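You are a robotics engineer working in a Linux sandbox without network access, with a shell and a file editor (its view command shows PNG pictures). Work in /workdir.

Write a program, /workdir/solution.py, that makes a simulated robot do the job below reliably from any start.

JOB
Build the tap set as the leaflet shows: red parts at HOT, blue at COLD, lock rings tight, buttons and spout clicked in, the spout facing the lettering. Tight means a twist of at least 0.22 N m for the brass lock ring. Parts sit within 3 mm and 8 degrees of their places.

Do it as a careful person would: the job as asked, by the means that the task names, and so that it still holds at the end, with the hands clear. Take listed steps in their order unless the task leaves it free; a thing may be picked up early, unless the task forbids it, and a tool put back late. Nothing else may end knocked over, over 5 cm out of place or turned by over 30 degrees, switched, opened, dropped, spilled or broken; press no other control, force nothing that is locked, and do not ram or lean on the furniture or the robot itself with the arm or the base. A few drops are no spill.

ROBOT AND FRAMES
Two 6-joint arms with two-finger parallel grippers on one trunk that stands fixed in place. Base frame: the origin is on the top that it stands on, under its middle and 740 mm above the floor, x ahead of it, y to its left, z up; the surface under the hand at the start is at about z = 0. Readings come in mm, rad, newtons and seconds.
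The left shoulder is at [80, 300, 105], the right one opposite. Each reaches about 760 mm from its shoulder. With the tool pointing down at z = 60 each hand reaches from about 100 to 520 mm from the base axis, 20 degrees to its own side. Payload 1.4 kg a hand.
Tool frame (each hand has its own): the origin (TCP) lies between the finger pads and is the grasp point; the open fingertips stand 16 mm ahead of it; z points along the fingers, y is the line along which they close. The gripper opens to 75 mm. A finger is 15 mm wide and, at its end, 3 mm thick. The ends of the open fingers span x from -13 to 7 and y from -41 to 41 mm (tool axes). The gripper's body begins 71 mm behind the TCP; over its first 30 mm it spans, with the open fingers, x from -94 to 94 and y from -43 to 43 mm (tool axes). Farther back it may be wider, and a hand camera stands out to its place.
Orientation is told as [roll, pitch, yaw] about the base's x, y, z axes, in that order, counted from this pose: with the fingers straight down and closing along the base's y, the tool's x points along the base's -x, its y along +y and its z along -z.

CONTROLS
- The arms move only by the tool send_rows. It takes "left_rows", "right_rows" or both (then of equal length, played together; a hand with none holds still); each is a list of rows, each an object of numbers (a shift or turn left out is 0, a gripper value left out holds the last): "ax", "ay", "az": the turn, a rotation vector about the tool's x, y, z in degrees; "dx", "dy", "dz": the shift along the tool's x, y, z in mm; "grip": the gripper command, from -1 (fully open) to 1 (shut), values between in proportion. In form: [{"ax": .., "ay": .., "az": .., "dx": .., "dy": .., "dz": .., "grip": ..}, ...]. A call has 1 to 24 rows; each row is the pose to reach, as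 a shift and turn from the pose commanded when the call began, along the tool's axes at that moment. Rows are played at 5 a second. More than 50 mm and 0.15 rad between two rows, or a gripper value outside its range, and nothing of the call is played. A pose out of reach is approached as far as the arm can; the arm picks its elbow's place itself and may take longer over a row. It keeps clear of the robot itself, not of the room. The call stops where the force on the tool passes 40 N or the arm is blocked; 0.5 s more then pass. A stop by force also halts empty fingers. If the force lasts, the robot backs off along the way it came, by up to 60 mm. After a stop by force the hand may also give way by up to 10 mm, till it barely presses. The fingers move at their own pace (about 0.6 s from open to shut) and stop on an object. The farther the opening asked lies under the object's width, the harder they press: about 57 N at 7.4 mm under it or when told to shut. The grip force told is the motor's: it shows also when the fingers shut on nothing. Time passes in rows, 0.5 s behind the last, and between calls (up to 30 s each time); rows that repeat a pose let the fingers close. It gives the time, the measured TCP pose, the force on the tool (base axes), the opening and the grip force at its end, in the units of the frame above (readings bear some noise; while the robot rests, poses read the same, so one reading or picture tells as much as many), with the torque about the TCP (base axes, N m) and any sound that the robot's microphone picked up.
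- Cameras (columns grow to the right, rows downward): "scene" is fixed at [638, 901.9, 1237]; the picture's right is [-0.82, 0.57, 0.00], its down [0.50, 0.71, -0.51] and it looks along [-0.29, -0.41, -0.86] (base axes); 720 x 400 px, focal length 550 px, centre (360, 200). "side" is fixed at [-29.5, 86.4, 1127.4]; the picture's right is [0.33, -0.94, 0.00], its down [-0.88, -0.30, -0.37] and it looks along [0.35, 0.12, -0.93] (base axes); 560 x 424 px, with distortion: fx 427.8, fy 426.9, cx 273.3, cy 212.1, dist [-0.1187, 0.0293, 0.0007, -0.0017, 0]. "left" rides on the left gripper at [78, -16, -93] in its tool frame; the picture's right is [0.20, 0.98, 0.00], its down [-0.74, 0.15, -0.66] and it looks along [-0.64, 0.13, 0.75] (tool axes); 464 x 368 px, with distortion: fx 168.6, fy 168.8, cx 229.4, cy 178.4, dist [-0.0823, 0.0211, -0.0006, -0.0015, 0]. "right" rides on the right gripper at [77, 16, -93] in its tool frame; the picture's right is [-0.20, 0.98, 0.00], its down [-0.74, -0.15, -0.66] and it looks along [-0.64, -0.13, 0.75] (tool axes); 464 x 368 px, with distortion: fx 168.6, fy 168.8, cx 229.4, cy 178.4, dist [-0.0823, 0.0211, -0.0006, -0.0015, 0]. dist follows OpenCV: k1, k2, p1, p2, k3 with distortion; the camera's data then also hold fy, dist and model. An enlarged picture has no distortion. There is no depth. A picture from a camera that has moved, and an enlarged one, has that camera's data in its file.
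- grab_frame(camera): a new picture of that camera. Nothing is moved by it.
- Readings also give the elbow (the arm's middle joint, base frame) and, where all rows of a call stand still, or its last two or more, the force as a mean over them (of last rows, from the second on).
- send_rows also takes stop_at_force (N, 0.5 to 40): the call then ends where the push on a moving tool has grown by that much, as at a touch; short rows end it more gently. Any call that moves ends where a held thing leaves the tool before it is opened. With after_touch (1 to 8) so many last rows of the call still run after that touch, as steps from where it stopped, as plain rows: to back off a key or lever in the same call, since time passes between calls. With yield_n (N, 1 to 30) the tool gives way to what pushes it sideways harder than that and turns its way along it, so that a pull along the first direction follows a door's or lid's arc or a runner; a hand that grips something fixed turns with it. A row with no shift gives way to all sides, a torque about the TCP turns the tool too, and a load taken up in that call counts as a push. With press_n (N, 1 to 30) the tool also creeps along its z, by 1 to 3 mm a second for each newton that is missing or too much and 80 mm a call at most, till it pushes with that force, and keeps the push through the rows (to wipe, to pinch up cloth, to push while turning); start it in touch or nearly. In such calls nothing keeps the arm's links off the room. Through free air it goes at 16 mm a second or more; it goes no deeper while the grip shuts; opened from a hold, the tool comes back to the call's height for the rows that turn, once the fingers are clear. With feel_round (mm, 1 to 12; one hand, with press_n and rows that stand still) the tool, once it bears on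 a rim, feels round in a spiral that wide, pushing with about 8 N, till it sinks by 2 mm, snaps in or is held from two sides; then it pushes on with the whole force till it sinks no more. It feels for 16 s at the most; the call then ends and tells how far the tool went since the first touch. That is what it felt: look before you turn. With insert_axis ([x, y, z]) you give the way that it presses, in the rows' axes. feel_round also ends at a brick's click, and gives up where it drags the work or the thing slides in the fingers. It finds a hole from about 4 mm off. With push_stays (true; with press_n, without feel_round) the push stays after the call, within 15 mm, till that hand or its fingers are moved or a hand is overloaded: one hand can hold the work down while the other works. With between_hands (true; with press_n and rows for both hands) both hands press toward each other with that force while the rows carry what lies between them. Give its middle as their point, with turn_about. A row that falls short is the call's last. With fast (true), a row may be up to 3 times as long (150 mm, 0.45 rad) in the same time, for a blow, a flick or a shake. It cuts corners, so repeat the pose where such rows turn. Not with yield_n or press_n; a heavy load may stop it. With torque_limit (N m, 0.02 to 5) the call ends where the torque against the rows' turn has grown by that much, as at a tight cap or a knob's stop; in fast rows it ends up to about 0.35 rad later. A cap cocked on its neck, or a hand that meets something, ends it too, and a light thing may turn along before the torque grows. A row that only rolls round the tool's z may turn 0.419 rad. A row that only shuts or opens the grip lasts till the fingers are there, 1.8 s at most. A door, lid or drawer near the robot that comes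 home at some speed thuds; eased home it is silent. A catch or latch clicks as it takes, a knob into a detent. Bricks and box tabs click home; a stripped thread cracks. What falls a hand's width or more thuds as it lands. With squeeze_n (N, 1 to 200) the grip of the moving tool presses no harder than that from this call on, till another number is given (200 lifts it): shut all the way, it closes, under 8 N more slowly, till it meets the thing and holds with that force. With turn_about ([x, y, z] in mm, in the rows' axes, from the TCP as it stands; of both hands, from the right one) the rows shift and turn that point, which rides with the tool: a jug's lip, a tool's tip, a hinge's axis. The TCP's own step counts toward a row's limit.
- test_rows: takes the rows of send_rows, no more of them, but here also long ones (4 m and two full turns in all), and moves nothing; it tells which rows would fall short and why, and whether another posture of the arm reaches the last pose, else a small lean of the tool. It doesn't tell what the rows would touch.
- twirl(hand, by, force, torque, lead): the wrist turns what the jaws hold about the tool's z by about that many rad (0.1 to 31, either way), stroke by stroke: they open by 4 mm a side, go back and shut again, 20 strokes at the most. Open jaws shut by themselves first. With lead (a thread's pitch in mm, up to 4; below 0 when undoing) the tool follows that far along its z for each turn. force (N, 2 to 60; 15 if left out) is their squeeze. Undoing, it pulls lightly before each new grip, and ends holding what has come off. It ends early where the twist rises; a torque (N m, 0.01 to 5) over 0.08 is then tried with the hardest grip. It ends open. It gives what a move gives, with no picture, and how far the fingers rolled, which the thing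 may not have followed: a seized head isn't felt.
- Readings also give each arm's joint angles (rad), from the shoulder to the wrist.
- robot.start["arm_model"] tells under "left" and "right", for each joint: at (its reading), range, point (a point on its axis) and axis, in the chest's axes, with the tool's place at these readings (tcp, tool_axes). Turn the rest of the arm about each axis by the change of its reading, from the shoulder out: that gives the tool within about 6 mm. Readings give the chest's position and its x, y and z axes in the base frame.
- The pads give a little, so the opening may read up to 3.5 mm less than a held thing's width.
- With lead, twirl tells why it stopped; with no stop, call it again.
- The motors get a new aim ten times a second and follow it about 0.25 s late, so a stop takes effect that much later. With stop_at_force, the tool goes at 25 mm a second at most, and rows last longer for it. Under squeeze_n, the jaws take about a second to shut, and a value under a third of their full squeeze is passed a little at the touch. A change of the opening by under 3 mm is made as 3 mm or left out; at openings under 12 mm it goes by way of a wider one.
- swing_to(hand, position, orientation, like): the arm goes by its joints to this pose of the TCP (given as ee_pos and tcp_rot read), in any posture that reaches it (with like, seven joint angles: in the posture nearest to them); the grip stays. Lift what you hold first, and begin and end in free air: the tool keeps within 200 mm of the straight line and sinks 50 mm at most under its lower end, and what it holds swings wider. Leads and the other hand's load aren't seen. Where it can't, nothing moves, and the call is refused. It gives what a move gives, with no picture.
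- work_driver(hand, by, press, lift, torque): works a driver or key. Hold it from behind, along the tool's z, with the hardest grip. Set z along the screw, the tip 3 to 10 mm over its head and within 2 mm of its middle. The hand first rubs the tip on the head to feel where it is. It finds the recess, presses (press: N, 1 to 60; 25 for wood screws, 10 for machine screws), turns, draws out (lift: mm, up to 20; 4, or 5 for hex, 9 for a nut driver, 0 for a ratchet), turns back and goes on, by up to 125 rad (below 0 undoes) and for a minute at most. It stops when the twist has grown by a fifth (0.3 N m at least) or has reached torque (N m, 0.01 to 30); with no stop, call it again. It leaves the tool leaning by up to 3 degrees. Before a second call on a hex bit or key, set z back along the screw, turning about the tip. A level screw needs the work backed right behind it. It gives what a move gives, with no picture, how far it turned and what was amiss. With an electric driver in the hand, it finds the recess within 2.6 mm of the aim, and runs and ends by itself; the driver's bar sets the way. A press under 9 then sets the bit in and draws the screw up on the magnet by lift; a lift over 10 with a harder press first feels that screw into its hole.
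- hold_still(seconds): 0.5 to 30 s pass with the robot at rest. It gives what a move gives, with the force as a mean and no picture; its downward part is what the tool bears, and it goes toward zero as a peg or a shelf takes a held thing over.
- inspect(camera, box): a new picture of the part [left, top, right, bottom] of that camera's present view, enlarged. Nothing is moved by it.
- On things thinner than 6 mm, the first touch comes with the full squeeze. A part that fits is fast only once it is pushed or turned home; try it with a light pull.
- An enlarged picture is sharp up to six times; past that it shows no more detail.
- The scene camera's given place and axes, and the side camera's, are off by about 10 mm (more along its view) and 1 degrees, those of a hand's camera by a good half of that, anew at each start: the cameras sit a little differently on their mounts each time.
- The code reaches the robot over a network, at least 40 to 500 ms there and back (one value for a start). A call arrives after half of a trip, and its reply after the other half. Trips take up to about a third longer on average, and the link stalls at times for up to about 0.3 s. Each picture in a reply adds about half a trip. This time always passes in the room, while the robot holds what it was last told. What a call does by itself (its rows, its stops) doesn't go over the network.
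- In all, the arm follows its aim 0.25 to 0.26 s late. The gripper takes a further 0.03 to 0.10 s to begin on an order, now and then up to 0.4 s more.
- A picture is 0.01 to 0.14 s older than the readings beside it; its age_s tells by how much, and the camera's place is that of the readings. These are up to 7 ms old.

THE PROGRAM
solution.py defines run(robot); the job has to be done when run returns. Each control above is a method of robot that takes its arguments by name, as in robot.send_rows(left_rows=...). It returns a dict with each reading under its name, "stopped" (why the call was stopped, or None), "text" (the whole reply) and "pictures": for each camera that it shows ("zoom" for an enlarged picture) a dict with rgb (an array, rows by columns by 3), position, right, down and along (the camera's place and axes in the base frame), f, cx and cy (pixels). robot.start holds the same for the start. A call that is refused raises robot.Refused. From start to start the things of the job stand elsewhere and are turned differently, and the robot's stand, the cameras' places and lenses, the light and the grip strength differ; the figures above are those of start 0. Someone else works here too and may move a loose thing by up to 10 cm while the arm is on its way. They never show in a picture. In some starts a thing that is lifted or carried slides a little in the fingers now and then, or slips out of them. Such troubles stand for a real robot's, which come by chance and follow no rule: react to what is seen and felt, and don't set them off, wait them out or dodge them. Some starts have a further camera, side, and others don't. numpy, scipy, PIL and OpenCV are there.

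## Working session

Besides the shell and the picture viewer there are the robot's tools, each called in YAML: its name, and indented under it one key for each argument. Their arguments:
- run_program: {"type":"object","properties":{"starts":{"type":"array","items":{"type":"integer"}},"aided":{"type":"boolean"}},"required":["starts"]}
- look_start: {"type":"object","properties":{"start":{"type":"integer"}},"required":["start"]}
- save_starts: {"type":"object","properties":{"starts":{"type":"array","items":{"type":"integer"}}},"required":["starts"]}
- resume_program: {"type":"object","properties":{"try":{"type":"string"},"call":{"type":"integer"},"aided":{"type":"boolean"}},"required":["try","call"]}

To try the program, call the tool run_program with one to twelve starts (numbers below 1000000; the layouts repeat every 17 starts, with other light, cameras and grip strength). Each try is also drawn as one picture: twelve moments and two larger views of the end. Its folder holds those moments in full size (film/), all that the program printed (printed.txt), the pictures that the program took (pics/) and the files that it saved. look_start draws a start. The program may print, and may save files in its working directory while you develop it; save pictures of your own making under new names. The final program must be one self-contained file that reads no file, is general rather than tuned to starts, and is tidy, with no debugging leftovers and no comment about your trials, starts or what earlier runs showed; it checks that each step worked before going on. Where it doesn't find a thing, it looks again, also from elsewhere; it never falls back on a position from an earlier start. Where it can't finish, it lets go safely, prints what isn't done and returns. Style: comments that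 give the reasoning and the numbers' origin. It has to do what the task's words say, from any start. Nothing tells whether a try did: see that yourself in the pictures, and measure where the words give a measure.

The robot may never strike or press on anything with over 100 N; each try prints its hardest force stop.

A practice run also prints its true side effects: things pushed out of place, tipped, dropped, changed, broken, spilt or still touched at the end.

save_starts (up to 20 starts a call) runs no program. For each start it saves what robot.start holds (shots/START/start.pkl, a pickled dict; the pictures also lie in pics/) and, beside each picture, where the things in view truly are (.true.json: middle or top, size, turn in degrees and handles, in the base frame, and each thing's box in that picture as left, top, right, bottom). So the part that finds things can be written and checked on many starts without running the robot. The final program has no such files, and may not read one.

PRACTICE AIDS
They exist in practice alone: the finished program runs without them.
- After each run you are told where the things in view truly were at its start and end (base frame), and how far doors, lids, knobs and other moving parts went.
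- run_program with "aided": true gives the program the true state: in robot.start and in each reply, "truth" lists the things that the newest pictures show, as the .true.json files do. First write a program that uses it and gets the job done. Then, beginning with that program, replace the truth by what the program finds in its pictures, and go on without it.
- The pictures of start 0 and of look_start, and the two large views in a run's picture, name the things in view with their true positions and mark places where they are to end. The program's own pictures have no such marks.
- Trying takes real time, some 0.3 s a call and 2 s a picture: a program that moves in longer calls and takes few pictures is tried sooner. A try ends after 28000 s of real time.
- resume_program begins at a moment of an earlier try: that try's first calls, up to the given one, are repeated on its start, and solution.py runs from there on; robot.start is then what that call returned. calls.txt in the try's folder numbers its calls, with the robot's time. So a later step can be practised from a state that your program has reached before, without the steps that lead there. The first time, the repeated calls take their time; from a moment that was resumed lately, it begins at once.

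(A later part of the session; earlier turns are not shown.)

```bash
            if tight:
                break
        arm.glide([arm.pose])
        arm.set_grip(50)
        return tight

    def fit_spout(self, kind, y):
        """The spout is first stood in its seat, facing any way. It is then taken from above, turned to the
        lettering and pushed home right over its spigot."""
        arm = self.main
        self.fetch(kind, y)
        spout, self.link.sounds = arm.load, ''
        self.insert(y, SEAT_HEIGHT - 7)
        self.let_go(arm, HOVER)
        grips, widths, _ = kind.grips
        for _ in range(4):
            seat = self.deck @ shift(z=spout.pose[2, 3] - DECK_HEIGHT)
            yaw = heading((inv(seat) @ spout.pose)[:3, 0])
            costs = self.grip_costs(arm, spout) + 0.8 * norm(grips[:, :2, 3], axis=1)
            order = np.argsort(costs)[:min(np.isfinite(costs).sum(), 60)]
            if not len(order):
                raise Trouble('the spout cannot be taken on its seat')
            yaws = np.linspace(yaw, 0, int(abs(yaw) / 6) + 2)
            tools = (seat @ turn('z', yaws) @ grips[order, None]).reshape(-1, 4, 4)
            ways = self.pose_costs(arm, tools, opening_for(widths[0]), self.heights(arm, spout), (0, HOVER)).reshape(len(order), -1)
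            steps = np.cumprod(np.isfinite(ways), axis=1).sum(axis=1)
            best = np.argmin(costs[order] + 100 * (len(yaws) - steps))
            seen = self.go_over(arm, spout, order[best])
            spout.pose = seen
            self.close_on(arm, spout, seen, order[best])
            self.look_in_hand(arm)
            frame = self.look_at_seat(y)
            height = self.height_in(arm, frame)
            arm.glide(frame @ shift(z=height) @ turn('z', yaws[:steps[best]]) @ inv(arm.held))
            if steps[best] == len(yaws):
                arm.reach(frame @ shift(z=height) @ inv(arm.held))
                self.press(frame, (8, 13, 18, 23, 28, 33))
                self.let_go(arm, HOVER)
                return self.confirm(spout, y, kind.home)
            self.let_go(arm, HOVER)
        raise Trouble('the spout cannot be turned to the lettering')


TIGHT, RING_TIGHT = 0.22, 4.5      # N m, as the job asks; mm of a tight ring over the deck
E
cat > src/h_find.py <<'E'
# ----------------------------------------------------------------------------------------------
# Finding things
# ----------------------------------------------------------------------------------------------

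class Finder(Bench):

    def travel(self, arm, goal):
        """Take the hand, with its load, to a pose; the other arm gets out of the way first."""
        other = self.arms[arm is self.arms[0]]
        if norm(gap(other.pose, parked(other))[:3]) > 30:
            self.route(other, parked(other))
        self.route(arm, goal)

    def route(self, arm, goal):
        points = hand_cloud(round(arm.opening))[::3]
        if arm.load:
            points = np.vstack([points, carry(arm.held, cloud(arm.load.shape, arm.load.shape.radius / 4))])
        arm.follow(plan_route(arm, goal, self.heights(arm), points), 3)

    def update(self, thing, seen):
        thing.pose = thing.kind.grounded(seen)

    def note(self, *values): pass

    def log(self, *values): pass
E
python3 dev/build.py
cat > dev/aided.py <<'E'
import sys,pickle,time,traceback; sys.path.insert(0,'/workdir/dev')
import exp,draw
from tap import *
KIND={'red valve':RED_VALVE,'blue valve':BLUE_VALVE,'silver bell cover':BELL,'gold cross handle':HANDLE,'gold spout collar':COLLAR,'brass lock ring':RING,'red button':RED_BUTTON,'blue button':BLUE_BUTTON,'silver spout':SPOUT,'valve block':BLOCK,'tap set leaflet':LEAFLET}
LOG=open('log.txt','w',buffering=1)
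def fmt(v): return np.array2string(np.array(v,float),precision=2,suppress_small=True,max_line_width=300) if isinstance(v,(np.ndarray,list)) else '%.2f'%v if isinstance(v,float) else str(v)
class Dev:
    n=0
    def log(s,*v): print('%4.0f'%s.link.readings['clock'],*map(fmt,v),file=LOG)
    def note(s,tag,thing,view,fit):
        Dev.n+=1; ref=view.hand@view.arm.held if tag=='held' else thing.pose
        s.log('#%d'%Dev.n,tag,thing.kind.name,fit.quality,gap(ref,fit.pose),*([(inv(view.hand)@fit.pose)[:3,3]] if tag=='held' else []))
        cv2.imwrite(f'{Dev.n:03d}_{tag}.jpg',draw.overlay(view,[(thing.shape,fit.pose)],k=1)[::-1,::-1])
        pickle.dump((tag,thing.kind.name,fit.pose,fit.quality,view.rgb,view.focal,view.centre,view.pose,view.hand,view.opening),open(f'{Dev.n:03d}.pkl','wb'))
_call=Link.call
def call(self,control,**kw):
    r=_call(self,control,**kw)
    if control not in ('inspect','grab_frame'):
        odd={k:v for k,v in r.items() if not k.startswith(('left','right','chest','clock','text','pictures','truth','stopped in')) and v is not None}
        if odd: print('%4.0f'%r.get('clock',0),'>>',control,str(odd)[:400],file=LOG)
    return r
Link.call=call
class Aided(Dev,Fitter):
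    def __init__(s,robot):
        super().__init__(robot); s.link,s.arms,C,s.main=exp.setup(robot); s.deck=C.deck
        for t in robot.start['truth']:
            k=KIND[t['name']]; s.things.append(Thing(k,shift(*t['centre'][:2])@turn('z',t['yaw'])))
            if k is SPOUT: s.things[-1].shape=exp.rough(t)[0]
    def loose(s,kind): return min([t for t in s.things if t.kind is kind and not t.fitted],key=lambda t:norm(t.middle-s.main.base))
E
sed -i "s/^from parts0 import \*/from parts0 import rough/; s/print('errors'.*//" dev/exp.py
cat > solution.py <<'E'
import sys; sys.path.insert(0,'/workdir/dev')
from aided import *
def run(robot):
    J=Aided(robot)
    for f,k,y in [(J.fit_plain,RED_VALVE,100),(J.fit_plain,BLUE_VALVE,-100),(J.fit_ring,RING,100),(J.fit_plain,BELL,100),(J.fit_plain,HANDLE,100),(J.fit_button,RED_BUTTON,100),(J.fit_plain,COLLAR,0)]:
        J.log('=====',k.name,time.process_time()); f(k,y)
E
cd dev && python3 - <<'E'
import time
from tap import *
for k in (RED_VALVE,RING,BELL,HANDLE,RED_BUTTON,COLLAR,SPOUT):
    t=time.time(); print(k.name,len(k.grips[0]),round(time.time()-t,2))
E
```

```text
red valve 491 0.01
lock ring 6912 0.12
bell cover 3031 0.08
cross handle 768 0.01
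red button 6912 0.12
collar 6912 0.08
spout 10378 0.26
```

run_program:
  starts: [12,4,0]
  aided: true

```text
start 12: the program crashed; ended at 480 s after 305 calls; force stops 0; side effects: none; picture: runs/021_start12/film.png
truly, at the start (base frame, mm): red valve middle [312.0, 143.0, 38.0], turned -12.0 degrees; silver bell cover middle [295.0, -435.0, 19.0], turned -76.0 degrees; gold cross handle middle [411.0, -645.0, 11.0], turned 105.0 degrees; blue valve middle [184.0, -67.0, 38.0], turned 91.0 degrees; silver bell cover middle [450.0, -219.0, 19.0], turned -100.0 degrees; gold cross handle middle [315.0, -560.0, 11.0], turned 59.0 degrees; gold spout collar middle [163.0, 66.0, 7.0], turned -89.0 degrees; brass lock ring middle [180.0, 238.0, 8.0], turned 177.0 degrees; red button middle [185.0, -18.0, 6.0], turned 175.0 degrees; brass lock ring middle [413.0, 236.0, 8.0], turned -59.0 degrees; blue button middle [235.0, -171.0, 6.0], turned -6.0 degrees; silver spout middle [454.0, 78.0, 14.0], turned 164.0 degrees; tap set leaflet middle [631.0, -249.0, 133.0], turned -81.0 degrees; valve block middle [342.0, 69.0, 13.0], turned -92.0 degrees
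truly, at the end (base frame, mm): red valve middle [339.0, -101.0, 86.0], turned -92.0 degrees; silver bell cover middle [339.0, -100.0, 75.0], turned -91.0 degrees; gold cross handle middle [411.0, -645.0, 11.0], turned 105.0 degrees; blue valve middle [339.0, -300.0, 86.0], turned 0.0 degrees; silver bell cover middle [450.0, -219.0, 19.0], turned -100.0 degrees; gold cross handle middle [339.0, -101.0, 105.0], turned 90.0 degrees; gold spout collar middle [163.0, 66.0, 7.0], turned -89.0 degrees; brass lock ring middle [339.0, -100.0, 69.0], turned -117.0 degrees; red button middle [339.0, -101.0, 122.0], turned 153.0 degrees; brass lock ring middle [413.0, 236.0, 8.0], turned -59.0 degrees; blue button middle [235.0, -171.0, 6.0], turned -6.0 degrees; silver spout middle [454.0, 78.0, 14.0], turned 164.0 degrees; valve block middle [342.0, 69.0, 13.0], turned -92.0 degrees
Traceback (most recent call last):
  File "solution.py", line 6, in run
    J.log('=====',k.name,time.process_time()); f(k,y)
                                               ~^^^^^
  File "/workdir/dev/tap.py", line 1339, in fit_plain
    self.fetch(kind, y)
    ~~~~~~~~~~^^^^^^^^^
  File "/workdir/dev/tap.py", line 1256, in fetch
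    if self.take(self.main, thing, number):
       ~~~~~~~~~^^^^^^^^^^^^^^^^^^^^^^^^^^
  File "/workdir/dev/tap.py", line 1210, in take
    self.close_on(arm, thing, seen, number)
    ~~~~~~~~~~~~~^^^^^^^^^^^^^^^^^^^^^^^^^^
  File "/workdir/dev/tap.py", line 1187, in close_on
    raise Trouble('the fingers met something on their way to the %s' % thing.kind.name)
tap.Trouble: the fingers met something on their way to the collar

start 4: the program crashed; ended at 395 s after 229 calls; force stops 0; side effects: none; picture: runs/021_start4/film.png
truly, at the start (base frame, mm): red valve middle [378.0, 172.0, 38.0], turned -134.0 degrees; silver bell cover middle [155.0, -507.0, 19.0], turned 120.0 degrees; gold cross handle middle [506.0, -594.0, 11.0], turned 55.0 degrees; blue valve middle [252.0, -388.0, 38.0], turned 50.0 degrees; silver bell cover middle [315.0, -556.0, 19.0], turned 134.0 degrees; gold cross handle middle [311.0, -679.0, 11.0], turned -101.0 degrees; gold spout collar middle [177.0, 60.0, 7.0], turned -168.0 degrees; brass lock ring middle [189.0, 136.0, 8.0], turned -95.0 degrees; red button middle [145.0, -206.0, 6.0], turned -70.0 degrees; brass lock ring middle [354.0, 55.0, 8.0], turned -17.0 degrees; blue button middle [253.0, -213.0, 6.0], turned -129.0 degrees; silver spout middle [476.0, 8.0, 14.0], turned 50.0 degrees; tap set leaflet middle [629.0, -317.0, 133.0], turned -89.0 degrees; valve block middle [353.0, -33.0, 13.0], turned -86.0 degrees
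truly, at the end (base frame, mm): red valve middle [339.0, -200.0, 86.0], turned -178.0 degrees; silver bell cover middle [340.0, -200.0, 75.0], turned -121.0 degrees; gold cross handle middle [506.0, -594.0, 11.0], turned 55.0 degrees; blue valve middle [338.0, -400.0, 86.0], turned 178.0 degrees; silver bell cover middle [315.0, -556.0, 19.0], turned 134.0 degrees; gold cross handle middle [311.0, -679.0, 11.0], turned -101.0 degrees; gold spout collar middle [177.0, 60.0, 7.0], turned -168.0 degrees; brass lock ring middle [339.0, -200.0, 69.0], turned -177.0 degrees; red button middle [145.0, -206.0, 6.0], turned -70.0 degrees; brass lock ring middle [354.0, 55.0, 8.0], turned -17.0 degrees; blue button middle [253.0, -213.0, 6.0], turned -129.0 degrees; silver spout middle [476.0, 8.0, 14.0], turned 50.0 degrees; valve block middle [353.0, -33.0, 13.0], turned -86.0 degrees
Traceback (most recent call last):
  File "solution.py", line 6, in run
    J.log('=====',k.name,time.process_time()); f(k,y)
                                               ~^^^^^
  File "/workdir/dev/tap.py", line 1339, in fit_plain
    self.fetch(kind, y)
    ~~~~~~~~~~^^^^^^^^^
  File "/workdir/dev/tap.py", line 1256, in fetch
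    if self.take(self.main, thing, number):
       ~~~~~~~~~^^^^^^^^^^^^^^^^^^^^^^^^^^
  File "/workdir/dev/tap.py", line 1210, in take
    self.close_on(arm, thing, seen, number)
    ~~~~~~~~~~~~~^^^^^^^^^^^^^^^^^^^^^^^^^^
  File "/workdir/dev/tap.py", line 1187, in close_on
    raise Trouble('the fingers met something on their way to the %s' % thing.kind.name)
tap.Trouble: the fingers met something on their way to the cross handle

start 0: the program crashed; ended at 311 s after 180 calls; force stops 0; side effects: none; picture: runs/021_start0/film.png
truly, at the start (base frame, mm): red valve middle [408.0, 296.0, 38.0], turned -75.0 degrees; silver bell cover middle [196.0, 299.0, 19.0], turned 8.0 degrees; gold cross handle middle [221.0, -167.0, 11.0], turned -112.0 degrees; blue valve middle [121.0, 463.0, 38.0], turned 43.0 degrees; silver bell cover middle [314.0, -90.0, 19.0], turned 147.0 degrees; gold cross handle middle [223.0, -69.0, 11.0], turned -10.0 degrees; gold spout collar middle [613.0, 480.0, 7.0], turned 3.0 degrees; brass lock ring middle [361.0, 613.0, 8.0], turned 37.0 degrees; red button middle [118.0, 378.0, 6.0], turned 78.0 degrees; brass lock ring middle [233.0, 543.0, 8.0], turned -80.0 degrees; blue button middle [121.0, 122.0, 6.0], turned -175.0 degrees; silver spout middle [406.0, 413.0, 14.0], turned 96.0 degrees; valve block middle [294.0, 455.0, 13.0], turned -90.0 degrees; tap set leaflet middle [560.0, 102.0, 133.0], turned -88.0 degrees
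truly, at the end (base frame, mm): red valve middle [289.0, 300.0, 86.0], turned -91.0 degrees; silver bell cover middle [196.0, 299.0, 19.0], turned 8.0 degrees; gold cross handle middle [221.0, -167.0, 11.0], turned -112.0 degrees; blue valve middle [289.0, 100.0, 86.0], turned 1.0 degrees; silver bell cover middle [314.0, -90.0, 19.0], turned 147.0 degrees; gold cross handle middle [223.0, -69.0, 11.0], turned -10.0 degrees; gold spout collar middle [613.0, 480.0, 7.0], turned 3.0 degrees; brass lock ring middle [361.0, 613.0, 8.0], turned 37.0 degrees; red button middle [118.0, 378.0, 6.0], turned 78.0 degrees; brass lock ring middle [289.0, 300.0, 69.0], turned -147.0 degrees; blue button middle [121.0, 122.0, 6.0], turned -175.0 degrees; silver spout middle [406.0, 413.0, 14.0], turned 96.0 degrees; valve block middle [294.0, 455.0, 13.0], turned -90.0 degrees; tap set leaflet middle [560.0, 102.0, 133.0], turned -88.0 degrees
Traceback (most recent call last):
  File "solution.py", line 6, in run
    J.log('=====',k.name,time.process_time()); f(k,y)
                                               ~^^^^^
  File "/workdir/dev/tap.py", line 1339, in fit_plain
    self.fetch(kind, y)
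    ~~~~~~~~~~^^^^^^^^^
  File "/workdir/dev/tap.py", line 1256, in fetch
    if self.take(self.main, thing, number):
       ~~~~~~~~~^^^^^^^^^^^^^^^^^^^^^^^^^^
  File "/workdir/dev/tap.py", line 1205, in take
    seen = self.go_over(arm, thing, number)
  File "/workdir/dev/tap.py", line 1199, in go_over
    self.travel(arm, thing.pose @ grip @ shift(z=-HOVER))
    ~~~~~~~~~~~^^^^^^^^^^^^^^^^^^^^^^^^^^^^^^^^^^^^^^^^^^
  File "/workdir/dev/tap.py", line 1112, in travel
    self.route(arm, goal)
    ~~~~~~~~~~^^^^^^^^^^^
  File "/workdir/dev/tap.py", line 1118, in route
    arm.follow(plan_route(arm, goal, self.heights(arm), points), 3)
    ~~~~~~~~~~^^^^^^^^^^^^^^^^^^^^^^^^^^^^^^^^^^^^^^^^^^^^^^^^^^^^^
  File "/workdir/dev/tap.py", line 339, in follow
    self.aim(self.motors(np.asarray(poses)) + self.sag, rest=rest)
    ~~~~~~~~^^^^^^^^^^^^^^^^^^^^^^^^^^^^^^^^^^^^^^^^^^^^^^^^^^^^^^
  File "/workdir/dev/tap.py", line 335, in aim
    self.play(self.chain(limited)[0], **options)
    ~~~~~~~~~^^^^^^^^^^^^^^^^^^^^^^^^^^^^^^^^^^^
  File "/workdir/dev/tap.py", line 331, in play
    raise Stopped('the %s arm stopped: %s' % (self.name, reply['stopped'] or 'out of reach'))
tap.Stopped: the left arm stopped: out of reach
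```

```bash
cd /workdir && ls && wc -l src/*.py dev/*.py && cat src/a_core.py
```

```text
dev
pics
runs
shots
solution.py
src
start0
tru.py
view
   397 src/a_core.py
    99 src/b_shapes.py
   126 src/b_things.py
   154 src/c_fit.py
    23 src/d_colour.py
    76 src/e_room.py
    69 src/f_calib.py
   140 src/g_bench.py
    25 src/h_find.py
   319 src/i_work.py
    29 dev/aided.py
     2 dev/build.py
    28 dev/bundle.py
    85 dev/cal1.py
    38 dev/cal2.py
    33 dev/cal3.py
    18 dev/draw.py
    49 dev/exp.py
     4 dev/fake.py
    16 dev/geo.py
    29 dev/geo2.py
    20 dev/geo3.py
    30 dev/kin.py
    55 dev/lib0.py
    20 dev/lm.py
    25 dev/lm2.py
    86 dev/man.py
    17 dev/mont.py
    42 dev/parts0.py
    23 dev/t1.py
    24 dev/t2.py
    18 dev/t3.py
    21 dev/t4.py
    30 dev/t5.py
    18 dev/t6.py
    20 dev/t7.py
    26 dev/t8.py
    16 dev/t9.py
  1446 dev/tap.py
  3696 total
import functools
import itertools

import cv2
import numpy as np
from scipy.optimize import least_squares
from scipy.spatial.transform import Rotation

# ----------------------------------------------------------------------------------------------
# Poses: 4 x 4 matrices, in mm. Most helpers also take stacks of them.
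# ----------------------------------------------------------------------------------------------

DOWN = np.diag([-1.0, 1.0, -1.0, 1.0])      # the tool at roll = pitch = yaw = 0


def shift(x=0.0, y=0.0, z=0.0):
    x, y, z = np.broadcast_arrays(x, y, z)
    T = np.tile(np.eye(4), x.shape + (1, 1))
    T[..., 0, 3], T[..., 1, 3], T[..., 2, 3] = x, y, z
    return T


def turn(axis, degrees):
    a = np.radians(degrees)
    i, j = {'x': (1, 2), 'y': (2, 0), 'z': (0, 1)}[axis]
    T = np.tile(np.eye(4), np.shape(a) + (1, 1))
    T[..., i, i] = T[..., j, j] = np.cos(a)
    T[..., j, i], T[..., i, j] = np.sin(a), -np.sin(a)
    return T


def step(v):
    """The pose for a shift v[:3] in mm and a rotation vector v[3:] in degrees."""
    T = shift(*v[:3])
    T[:3, :3] = Rotation.from_rotvec(np.radians(v[3:])).as_matrix()
    return T


def gap(A, B):
    """The step that leads from A to B, along A's axes."""
    D = inv(A) @ B
    return np.concatenate([D[..., :3, 3], Rotation.from_matrix(D[..., :3, :3]).as_rotvec(degrees=True)], axis=-1)


def lever(B):
    """The matrix that turns a small step of a pose A into the step of the pose A @ B."""
    return np.array([gap(B, step(v) @ B) for v in 0.01 * np.eye(6)]).T / 0.01


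def carry(T, points):
    return np.asarray(points, float) @ np.swapaxes(T[..., :3, :3], -1, -2) + (
        T[..., None, :3, 3] if T.ndim > 2 else T[:3, 3])


def unit(v):
    return v / (norm(v, axis=-1, keepdims=True) + 1e-12)


def heading(v):
    return np.degrees(np.arctan2(v[..., 1], v[..., 0]))


def wrap(degrees, period=360.0):
    return (degrees + period / 2) % period - period / 2


def angle(a, b):
    return np.degrees(np.arccos(np.clip(np.sum(unit(a) * unit(b), axis=-1), -1, 1)))


def line(A, B, stride=25.0, twist=6.0):
    """Poses on the straight way from A (left out) to B, at most stride mm or twist degrees apart."""
    d = gap(A, B)
    n = int(max(1, np.ceil(norm(d[:3]) / stride), np.ceil(norm(d[3:]) / twist)))
    return np.array([A @ step(d * k / n) for k in range(1, n + 1)])


def tool_at(point, facing, lean=0.0):
    """The tool with its fingers leaning from straight down toward the heading 'facing'."""
    point = np.asarray(point, float)
    return shift(*np.moveaxis(point, -1, 0)) @ turn('z', facing) @ turn('y', -np.asarray(lean)) @ DOWN


inv = np.linalg.inv
norm = np.linalg.norm
UP = np.array([0.0, 0.0, 1.0])


class Trouble(Exception):
    """A step did not work; the text says what was seen or felt."""


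class Stopped(Trouble):
    """The robot ended a move early."""


# ----------------------------------------------------------------------------------------------
# Pictures
# ----------------------------------------------------------------------------------------------

def camera_pose(picture):
    T = shift(*picture['position'])
    T[:3, :3] = Rotation.from_matrix(np.c_[picture['right'], picture['down'], picture['along']]).as_matrix()
    return T


class View:
    """A picture. That of a hand's camera keeps the arm's reading, so its place follows the calibration."""

    def __init__(self, picture, arm=None):
        self.rgb = picture['rgb']
        self.size = np.array(self.rgb.shape[1::-1])
        self.focal = np.array([picture['f'], picture.get('fy', picture['f'])])
        self.centre = np.array([picture['cx'], picture['cy']])
        self.dist = np.array(picture.get('dist', np.zeros(5)), float)
        self.arm, self.pose = arm, camera_pose(picture)
        if arm:
            self.read = self.pose @ inv(arm.told_mount)
            self.opening = arm.opening
            self.update()

    def update(self):
        self.hand = self.arm.true_pose(self.read)
        self.pose = self.hand @ self.arm.mount

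    @property
    def eye(self):
        return self.pose[:3, 3]

    def project(self, points):
        """Pixels of points in the base frame; far outside the picture for those out of view."""
        X = (points - self.eye) @ self.pose[:3, :3]
        xy = X[..., :2] / np.maximum(X[..., 2:], 1e-3)
        r2 = np.sum(xy * xy, axis=-1, keepdims=True)
        xy = np.where(r2 < 6.0, xy, 50.0)       # the lens formula folds back beyond the field of view
        if self.dist.any():
            k1, k2, p1, p2, k3 = self.dist
            r2, x, y = np.minimum(r2, 6.0), xy[..., :1], xy[..., 1:]
            xy = xy * (1 + r2 * (k1 + r2 * (k2 + r2 * k3))) + np.concatenate(
                [2 * p1 * x * y + p2 * (r2 + 2 * x * x), p1 * (r2 + 2 * y * y) + 2 * p2 * x * y], axis=-1)
        return xy * self.focal + self.centre

    def inside(self, pixels, border=3):
        return np.all((pixels >= border) & (pixels <= self.size - 1 - border), axis=-1)

    def rays(self, pixels):
        pixels = np.asarray(pixels, float)
        xy = ((pixels - self.centre) / self.focal).reshape(-1, 1, 2)
        if self.dist.any():
            xy = cv2.undistortPointsIter(xy, np.eye(3), self.dist, None, None, (cv2.TERM_CRITERIA_COUNT, 20, 0))
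        d = np.c_[xy.reshape(-1, 2), np.ones(len(xy))] @ self.pose[:3, :3].T
        return unit(d).reshape(pixels.shape[:-1] + (3,))

    def at_height(self, pixels, z):
        d = self.rays(pixels)
        return self.eye + d * ((z - self.eye[2]) / np.minimum(d[..., 2:], -1e-3))

    def own(self):
        """The hand's own parts in this view, as (shape, pose)."""
        return hand_parts(self.hand, self.opening)

    def scale(self, point):
        """Pixels a millimetre at this point."""
        return self.focal[0] / max((point - self.eye) @ self.pose[:3, 2], 10.0)


# ----------------------------------------------------------------------------------------------
# The arms
# ----------------------------------------------------------------------------------------------

# Measured on the arms: how far each joint trails its aim (degrees), and its stiffness (N m a degree).
FRICTION = np.array([0.2, 0.33, 0.25, 0.28, 0.25, 0.25])
STIFFNESS = np.radians([80, 80, 80, 10, 10, 10])


class Link:
    """The robot, with the newest of all its readings and all sounds that it has heard."""

    def __init__(self, robot):
        self.robot, self.readings, self.sounds = robot, dict(robot.start), ''

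    def call(self, control, **arguments):
        reply = getattr(self.robot, control)(**arguments)
        self.readings.update(reply)
        self.sounds += ' %s' % reply['heard'] if reply.get('heard') else ''
        return reply


class Arm:
    """Kinematics, calibration and moves of one arm. Poses are true ones unless they are called 'read'.

    Joint angles, in degrees, are: heading, shoulder, elbow, wrist pitch, wrist swing, wrist roll.
    """

    def __init__(self, link, name):
        self.link, self.name = link, name
        start = link.robot.start
        model = start['arm_model'][name]
        used = [i for i, (low, high) in enumerate(model['range']) if high > low]
        points = np.array(model['point'])[used] + start['chest position']
        axes = unit(np.array(model['axis'])[used])
        tool = shift(*(np.array(model['tcp']) + start['chest position']))
        tool[:3, :3] = Rotation.from_matrix(np.array(model['tool_axes']).T).as_matrix()
        # The last two axes meet in the wrist's centre, so the joints can be solved in closed form.
        wrist = points[4] + axes[4] * ((points[5] - points[4]) @ axes[4])
        self.base = np.r_[points[0][:2], points[1][2]]
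        self.shoulder = norm(points[1] - self.base)
        self.links = [norm(points[2] - points[1]), norm(points[3] - points[2]), norm(wrist - points[3])]
        self.wrist = carry(inv(tool), wrist)
        at = self.joints(tool)
        sense = np.sign(np.sum(self.chain(at)[2] * axes, axis=1))
        room = np.degrees(np.array(model['range'])[used] - np.array(model['at'])[used, None])
        self.limits = np.sort(at[:, None] + sense[:, None] * room, axis=1)
        self.side = np.sign(self.base[1])
        self.first, self.command, self.sag = self.read, self.read, np.zeros(6)
        self.load = self.held = None      # the thing in the fingers, and its pose in the tool's frame
        self.told_mount = inv(self.read) @ camera_pose(start['pictures'][name])
        self.set_errors(np.zeros(21))

    # -- kinematics

    def chain(self, q):
        """The tool's pose, and a point on each joint's axis and that axis."""
        q = np.moveaxis(np.asarray(q, float), -1, 0)
        frames = [shift(*self.base) @ turn('z', q[0])]
        frames.append(frames[-1] @ shift(x=self.shoulder) @ turn('y', q[1]))
        frames.append(frames[-1] @ shift(z=self.links[0]) @ turn('y', q[2]))
        frames.append(frames[-1] @ shift(z=self.links[1]) @ turn('y', q[3]))
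        frames.append(frames[-1] @ shift(z=self.links[2]) @ turn('x', q[4]))
        frames.append(frames[-1] @ turn('z', q[5]))
        points = np.stack([f[..., :3, 3] for f in frames], axis=-2)
        axes = np.stack([f[..., :3, k] for f, k in zip(frames, (2, 1, 1, 1, 0, 2))], axis=-2)
        return frames[-1] @ shift(*-self.wrist), points, axes

    def joints(self, T):
        """The joint angles for a pose, elbow up; NaN beyond the arm's length."""
        centre = T[..., :3, :3] @ self.wrist + T[..., :3, 3] - self.base
        first = heading(centre)
        R = turn('z', -first) @ T
        pitch = np.arctan2(R[..., 0, 2], R[..., 2, 2]) % (2 * np.pi)
        swing = -np.arcsin(np.clip(R[..., 1, 2], -1, 1))
        roll = np.arctan2(R[..., 1, 0], R[..., 1, 1])
        upper, fore, hand = self.links
        out = norm(centre[..., :2], axis=-1) - self.shoulder - hand * np.sin(pitch)
        high = centre[..., 2] - hand * np.cos(pitch)
        with np.errstate(invalid='ignore'):
            elbow = np.arccos((out ** 2 + high ** 2 - upper ** 2 - fore ** 2) / (2 * upper * fore))
        shoulder = np.arctan2(out, high) - np.arctan2(fore * np.sin(elbow), upper + fore * np.cos(elbow))
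        rest = np.degrees([shoulder, elbow, pitch - shoulder - elbow, swing, roll])
        return np.stack([first, *rest], axis=-1)

    def room(self, T):
        """Degrees that the motor nearest to its end has left in this true pose; below 0 out of reach."""
        q = self.motors(T)
        return np.nan_to_num(np.minimum(q - self.limits[:, 0], self.limits[:, 1] - q).min(axis=-1), nan=-90.0)

    # -- calibration

    def set_errors(self, errors):
        """Six of the camera's mount, the six motors' zeros, the give of four joints, five of the arm's foot."""
        self.errors = errors
        self.mount = self.told_mount @ step(errors[:6])
        self.foot = shift(*self.base[:2]) @ step(np.r_[errors[16:], 0]) @ shift(*-self.base[:2])

    def joint_errors(self, q):
        # A joint gives in proportion to the weight's lever about it. The masses (kg) of upper arm,
        # forearm, wrist and gripper are rough: their scale goes into the fitted give (degrees a N m).
        tool, points, axes = self.chain(q)
        masses = ((1.2, (points[..., 1, :] + points[..., 2, :]) / 2, 2), (1.0, (points[..., 2, :] + points[..., 3, :]) / 2, 3),
                  (0.4, points[..., 4, :], 4), (0.9, points[..., 5, :] + 70 * tool[..., :3, 2], 6))
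        torque = np.zeros(np.shape(q))
        for kg, centre, carried_by in masses:
            lever = np.cross(centre[..., None, :] - points, -UP)
            torque += kg * 9.81e-3 * np.sum(lever * axes, axis=-1) * (np.arange(6) < carried_by)
        return self.errors[6:12] + np.r_[0, self.errors[12:16], 0] * torque

    def true_pose(self, read):
        q = self.joints(read)
        return self.foot @ self.chain(q + self.joint_errors(q))[0]

    def motors(self, true):
        """The angles that the motors read in this true pose."""
        q = self.joints(inv(self.foot) @ true)
        return q - self.joint_errors(q - self.joint_errors(q))

    # -- readings

    @property
    def read(self):
        readings = self.link.readings
        T = shift(*readings[self.name + '_ee_pos'])
        T[:3, :3] = Rotation.from_euler('xyz', readings[self.name + '_tcp_rot']).as_matrix()
        return T @ DOWN

    @property
    def pose(self):
        return self.true_pose(self.read)

    @property
    def opening(self):
        return self.link.readings[self.name + '_opening']

    def lens(self, pose=None):
        """A view for working out pixels only: that of the camera with the hand in this pose."""
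        view = View(self.link.robot.start['pictures'][self.name])
        view.pose = (self.pose if pose is None else pose) @ self.mount
        return view

    def look(self):
        return View(self.link.call('grab_frame', camera=self.name)['pictures'][self.name], self)

    def zoom(self, box):
        reply = self.link.call('inspect', camera=self.name, box=[int(round(v)) for v in np.clip(box, 0, np.tile(self.lens().size, 2))])
        return View(reply['pictures']['zoom'], self)

    # -- moves

    def play(self, goals, rest=0, **options):
        """Command these read poses, in as many rows as they need, and rest some rows at the last."""
        reads = [self.command]
        for T in goals:
            reads.extend(line(reads[-1], T, 45.0, 8.2))      # a row may be 50 mm and 8.6 degrees long
        reads += reads[-1:] * rest
        for first in range(1, len(reads), 24):
            part = reads[first:first + 24]
            rows = [dict(zip(('dx', 'dy', 'dz', 'ax', 'ay', 'az'), map(float, gap(self.command, T)))) for T in part]
            reply = self.link.call('send_rows', **{self.name + '_rows': rows}, **options)
            self.command = part[-1]
            if reply['stopped'] or any('out of reach' in key for key in reply):
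                self.command = self.read
                raise Stopped('the %s arm stopped: %s' % (self.name, reply['stopped'] or 'out of reach'))

    def aim(self, angles, **options):
        limited = np.clip(angles, *(self.limits + [0.5, -0.5]).T)
        self.play(self.chain(limited)[0], **options)

    def follow(self, poses, rest=2):
        """Go through true poses, then let the soft joints come to rest for some rows."""
        self.aim(self.motors(np.asarray(poses)) + self.sag, rest=rest)

    def settle(self, goal, within=0.8, tries=3):
        """Come to rest close to a true pose, in free air. A sway that dies away leaves each joint in
        the middle of its friction; what is left then is the arm's sag, which later aims allow for."""
        q = self.motors(goal)
        sways = np.multiply.outer([1, -0.85, 0.7, -0.55, 0.4, -0.25, 0, 0], 2.2 * FRICTION)
        for _ in range(tries):
            self.aim(q + self.sag + sways)
            self.sag = np.clip(self.sag + 0.6 * (q - self.joints(self.read)), -1.5, 1.5)
            if norm(gap(self.pose, goal)[:3]) < within:
                break

    def glide(self, poses, push=0.0, point=None, **options):
        """Follow true poses closely: each joint is aimed ahead by its friction. With a push (N, straight
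        down through the point) each is also aimed as far beyond as that force will bend it back."""
        q = self.motors(np.asarray(poses))
        ahead = FRICTION * np.tanh(np.diff(q, axis=0, prepend=[self.joints(self.read)]) / 0.15)
        tool, points, axes = self.chain(q[-1])
        at = tool[:3, 3] if point is None else carry(inv(self.foot), point)
        bend = np.sum(np.cross(at - points, -UP) * axes, axis=-1) / 1000 / STIFFNESS
        aims = q + self.sag + ahead + np.multiply.outer(np.broadcast_to(push, len(q)), bend)
        return self.aim([*aims, aims[-1]], **options)

    def reach(self, goal, within=0.9):
        """Go straight to a true pose near things, where there is no room to sway."""
        self.glide(line(self.pose, goal, 8.0, 4.0))
        for _ in range(3):
            if not within < norm(gap(self.pose, goal)[:3]) < 5:      # farther off, something is in the way
                break
            self.sag = np.clip(self.sag + 0.3 * (self.motors(goal) - self.joints(self.read)), -1.5, 1.5)
            self.glide([goal])

    def anchor(self):
        """Make the commanded pose known again after a stop, by commanding the pose that is read."""
        readings, read = self.link.readings, self.read
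        try:
            self.link.call('swing_to', hand=self.name, position=readings[self.name + '_ee_pos'],
                           orientation=readings[self.name + '_tcp_rot'], like=readings[self.name + '_joint angles'])
        except self.link.robot.Refused:
            pass
        self.command = read

    def joint_way(self, A, B, stride=35.0):
        """Poses from A to B with all joints turning evenly, which stays within their ranges."""
        a, b = self.joints(A), self.joints(B)
        coarse = self.chain(np.linspace(a, b, 6))[0]
        length = sum(max(norm(d[:3]) / stride, norm(d[3:]) / 7.0) for d in map(gap, coarse[:-1], coarse[1:]))
        return self.chain(np.linspace(a, b, int(length) + 2)[1:])[0]

    def set_grip(self, opening, **options):
        row = {'grip': float(np.clip(1 - 2 * opening / 75.0, -1, 1))}
        return self.link.call('send_rows', **{self.name + '_rows': [row, row]}, **options)

    def around(self, facing, reach, z, lean, spin=0.0):
        """A pose given from this arm's base; headings count toward the arm's own side."""
        a = np.radians(facing * self.side)
        point = [self.base[0] + reach * np.cos(a), self.base[1] + reach * np.sin(a), z]
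        return tool_at(point, (facing + spin) * self.side, lean)
```

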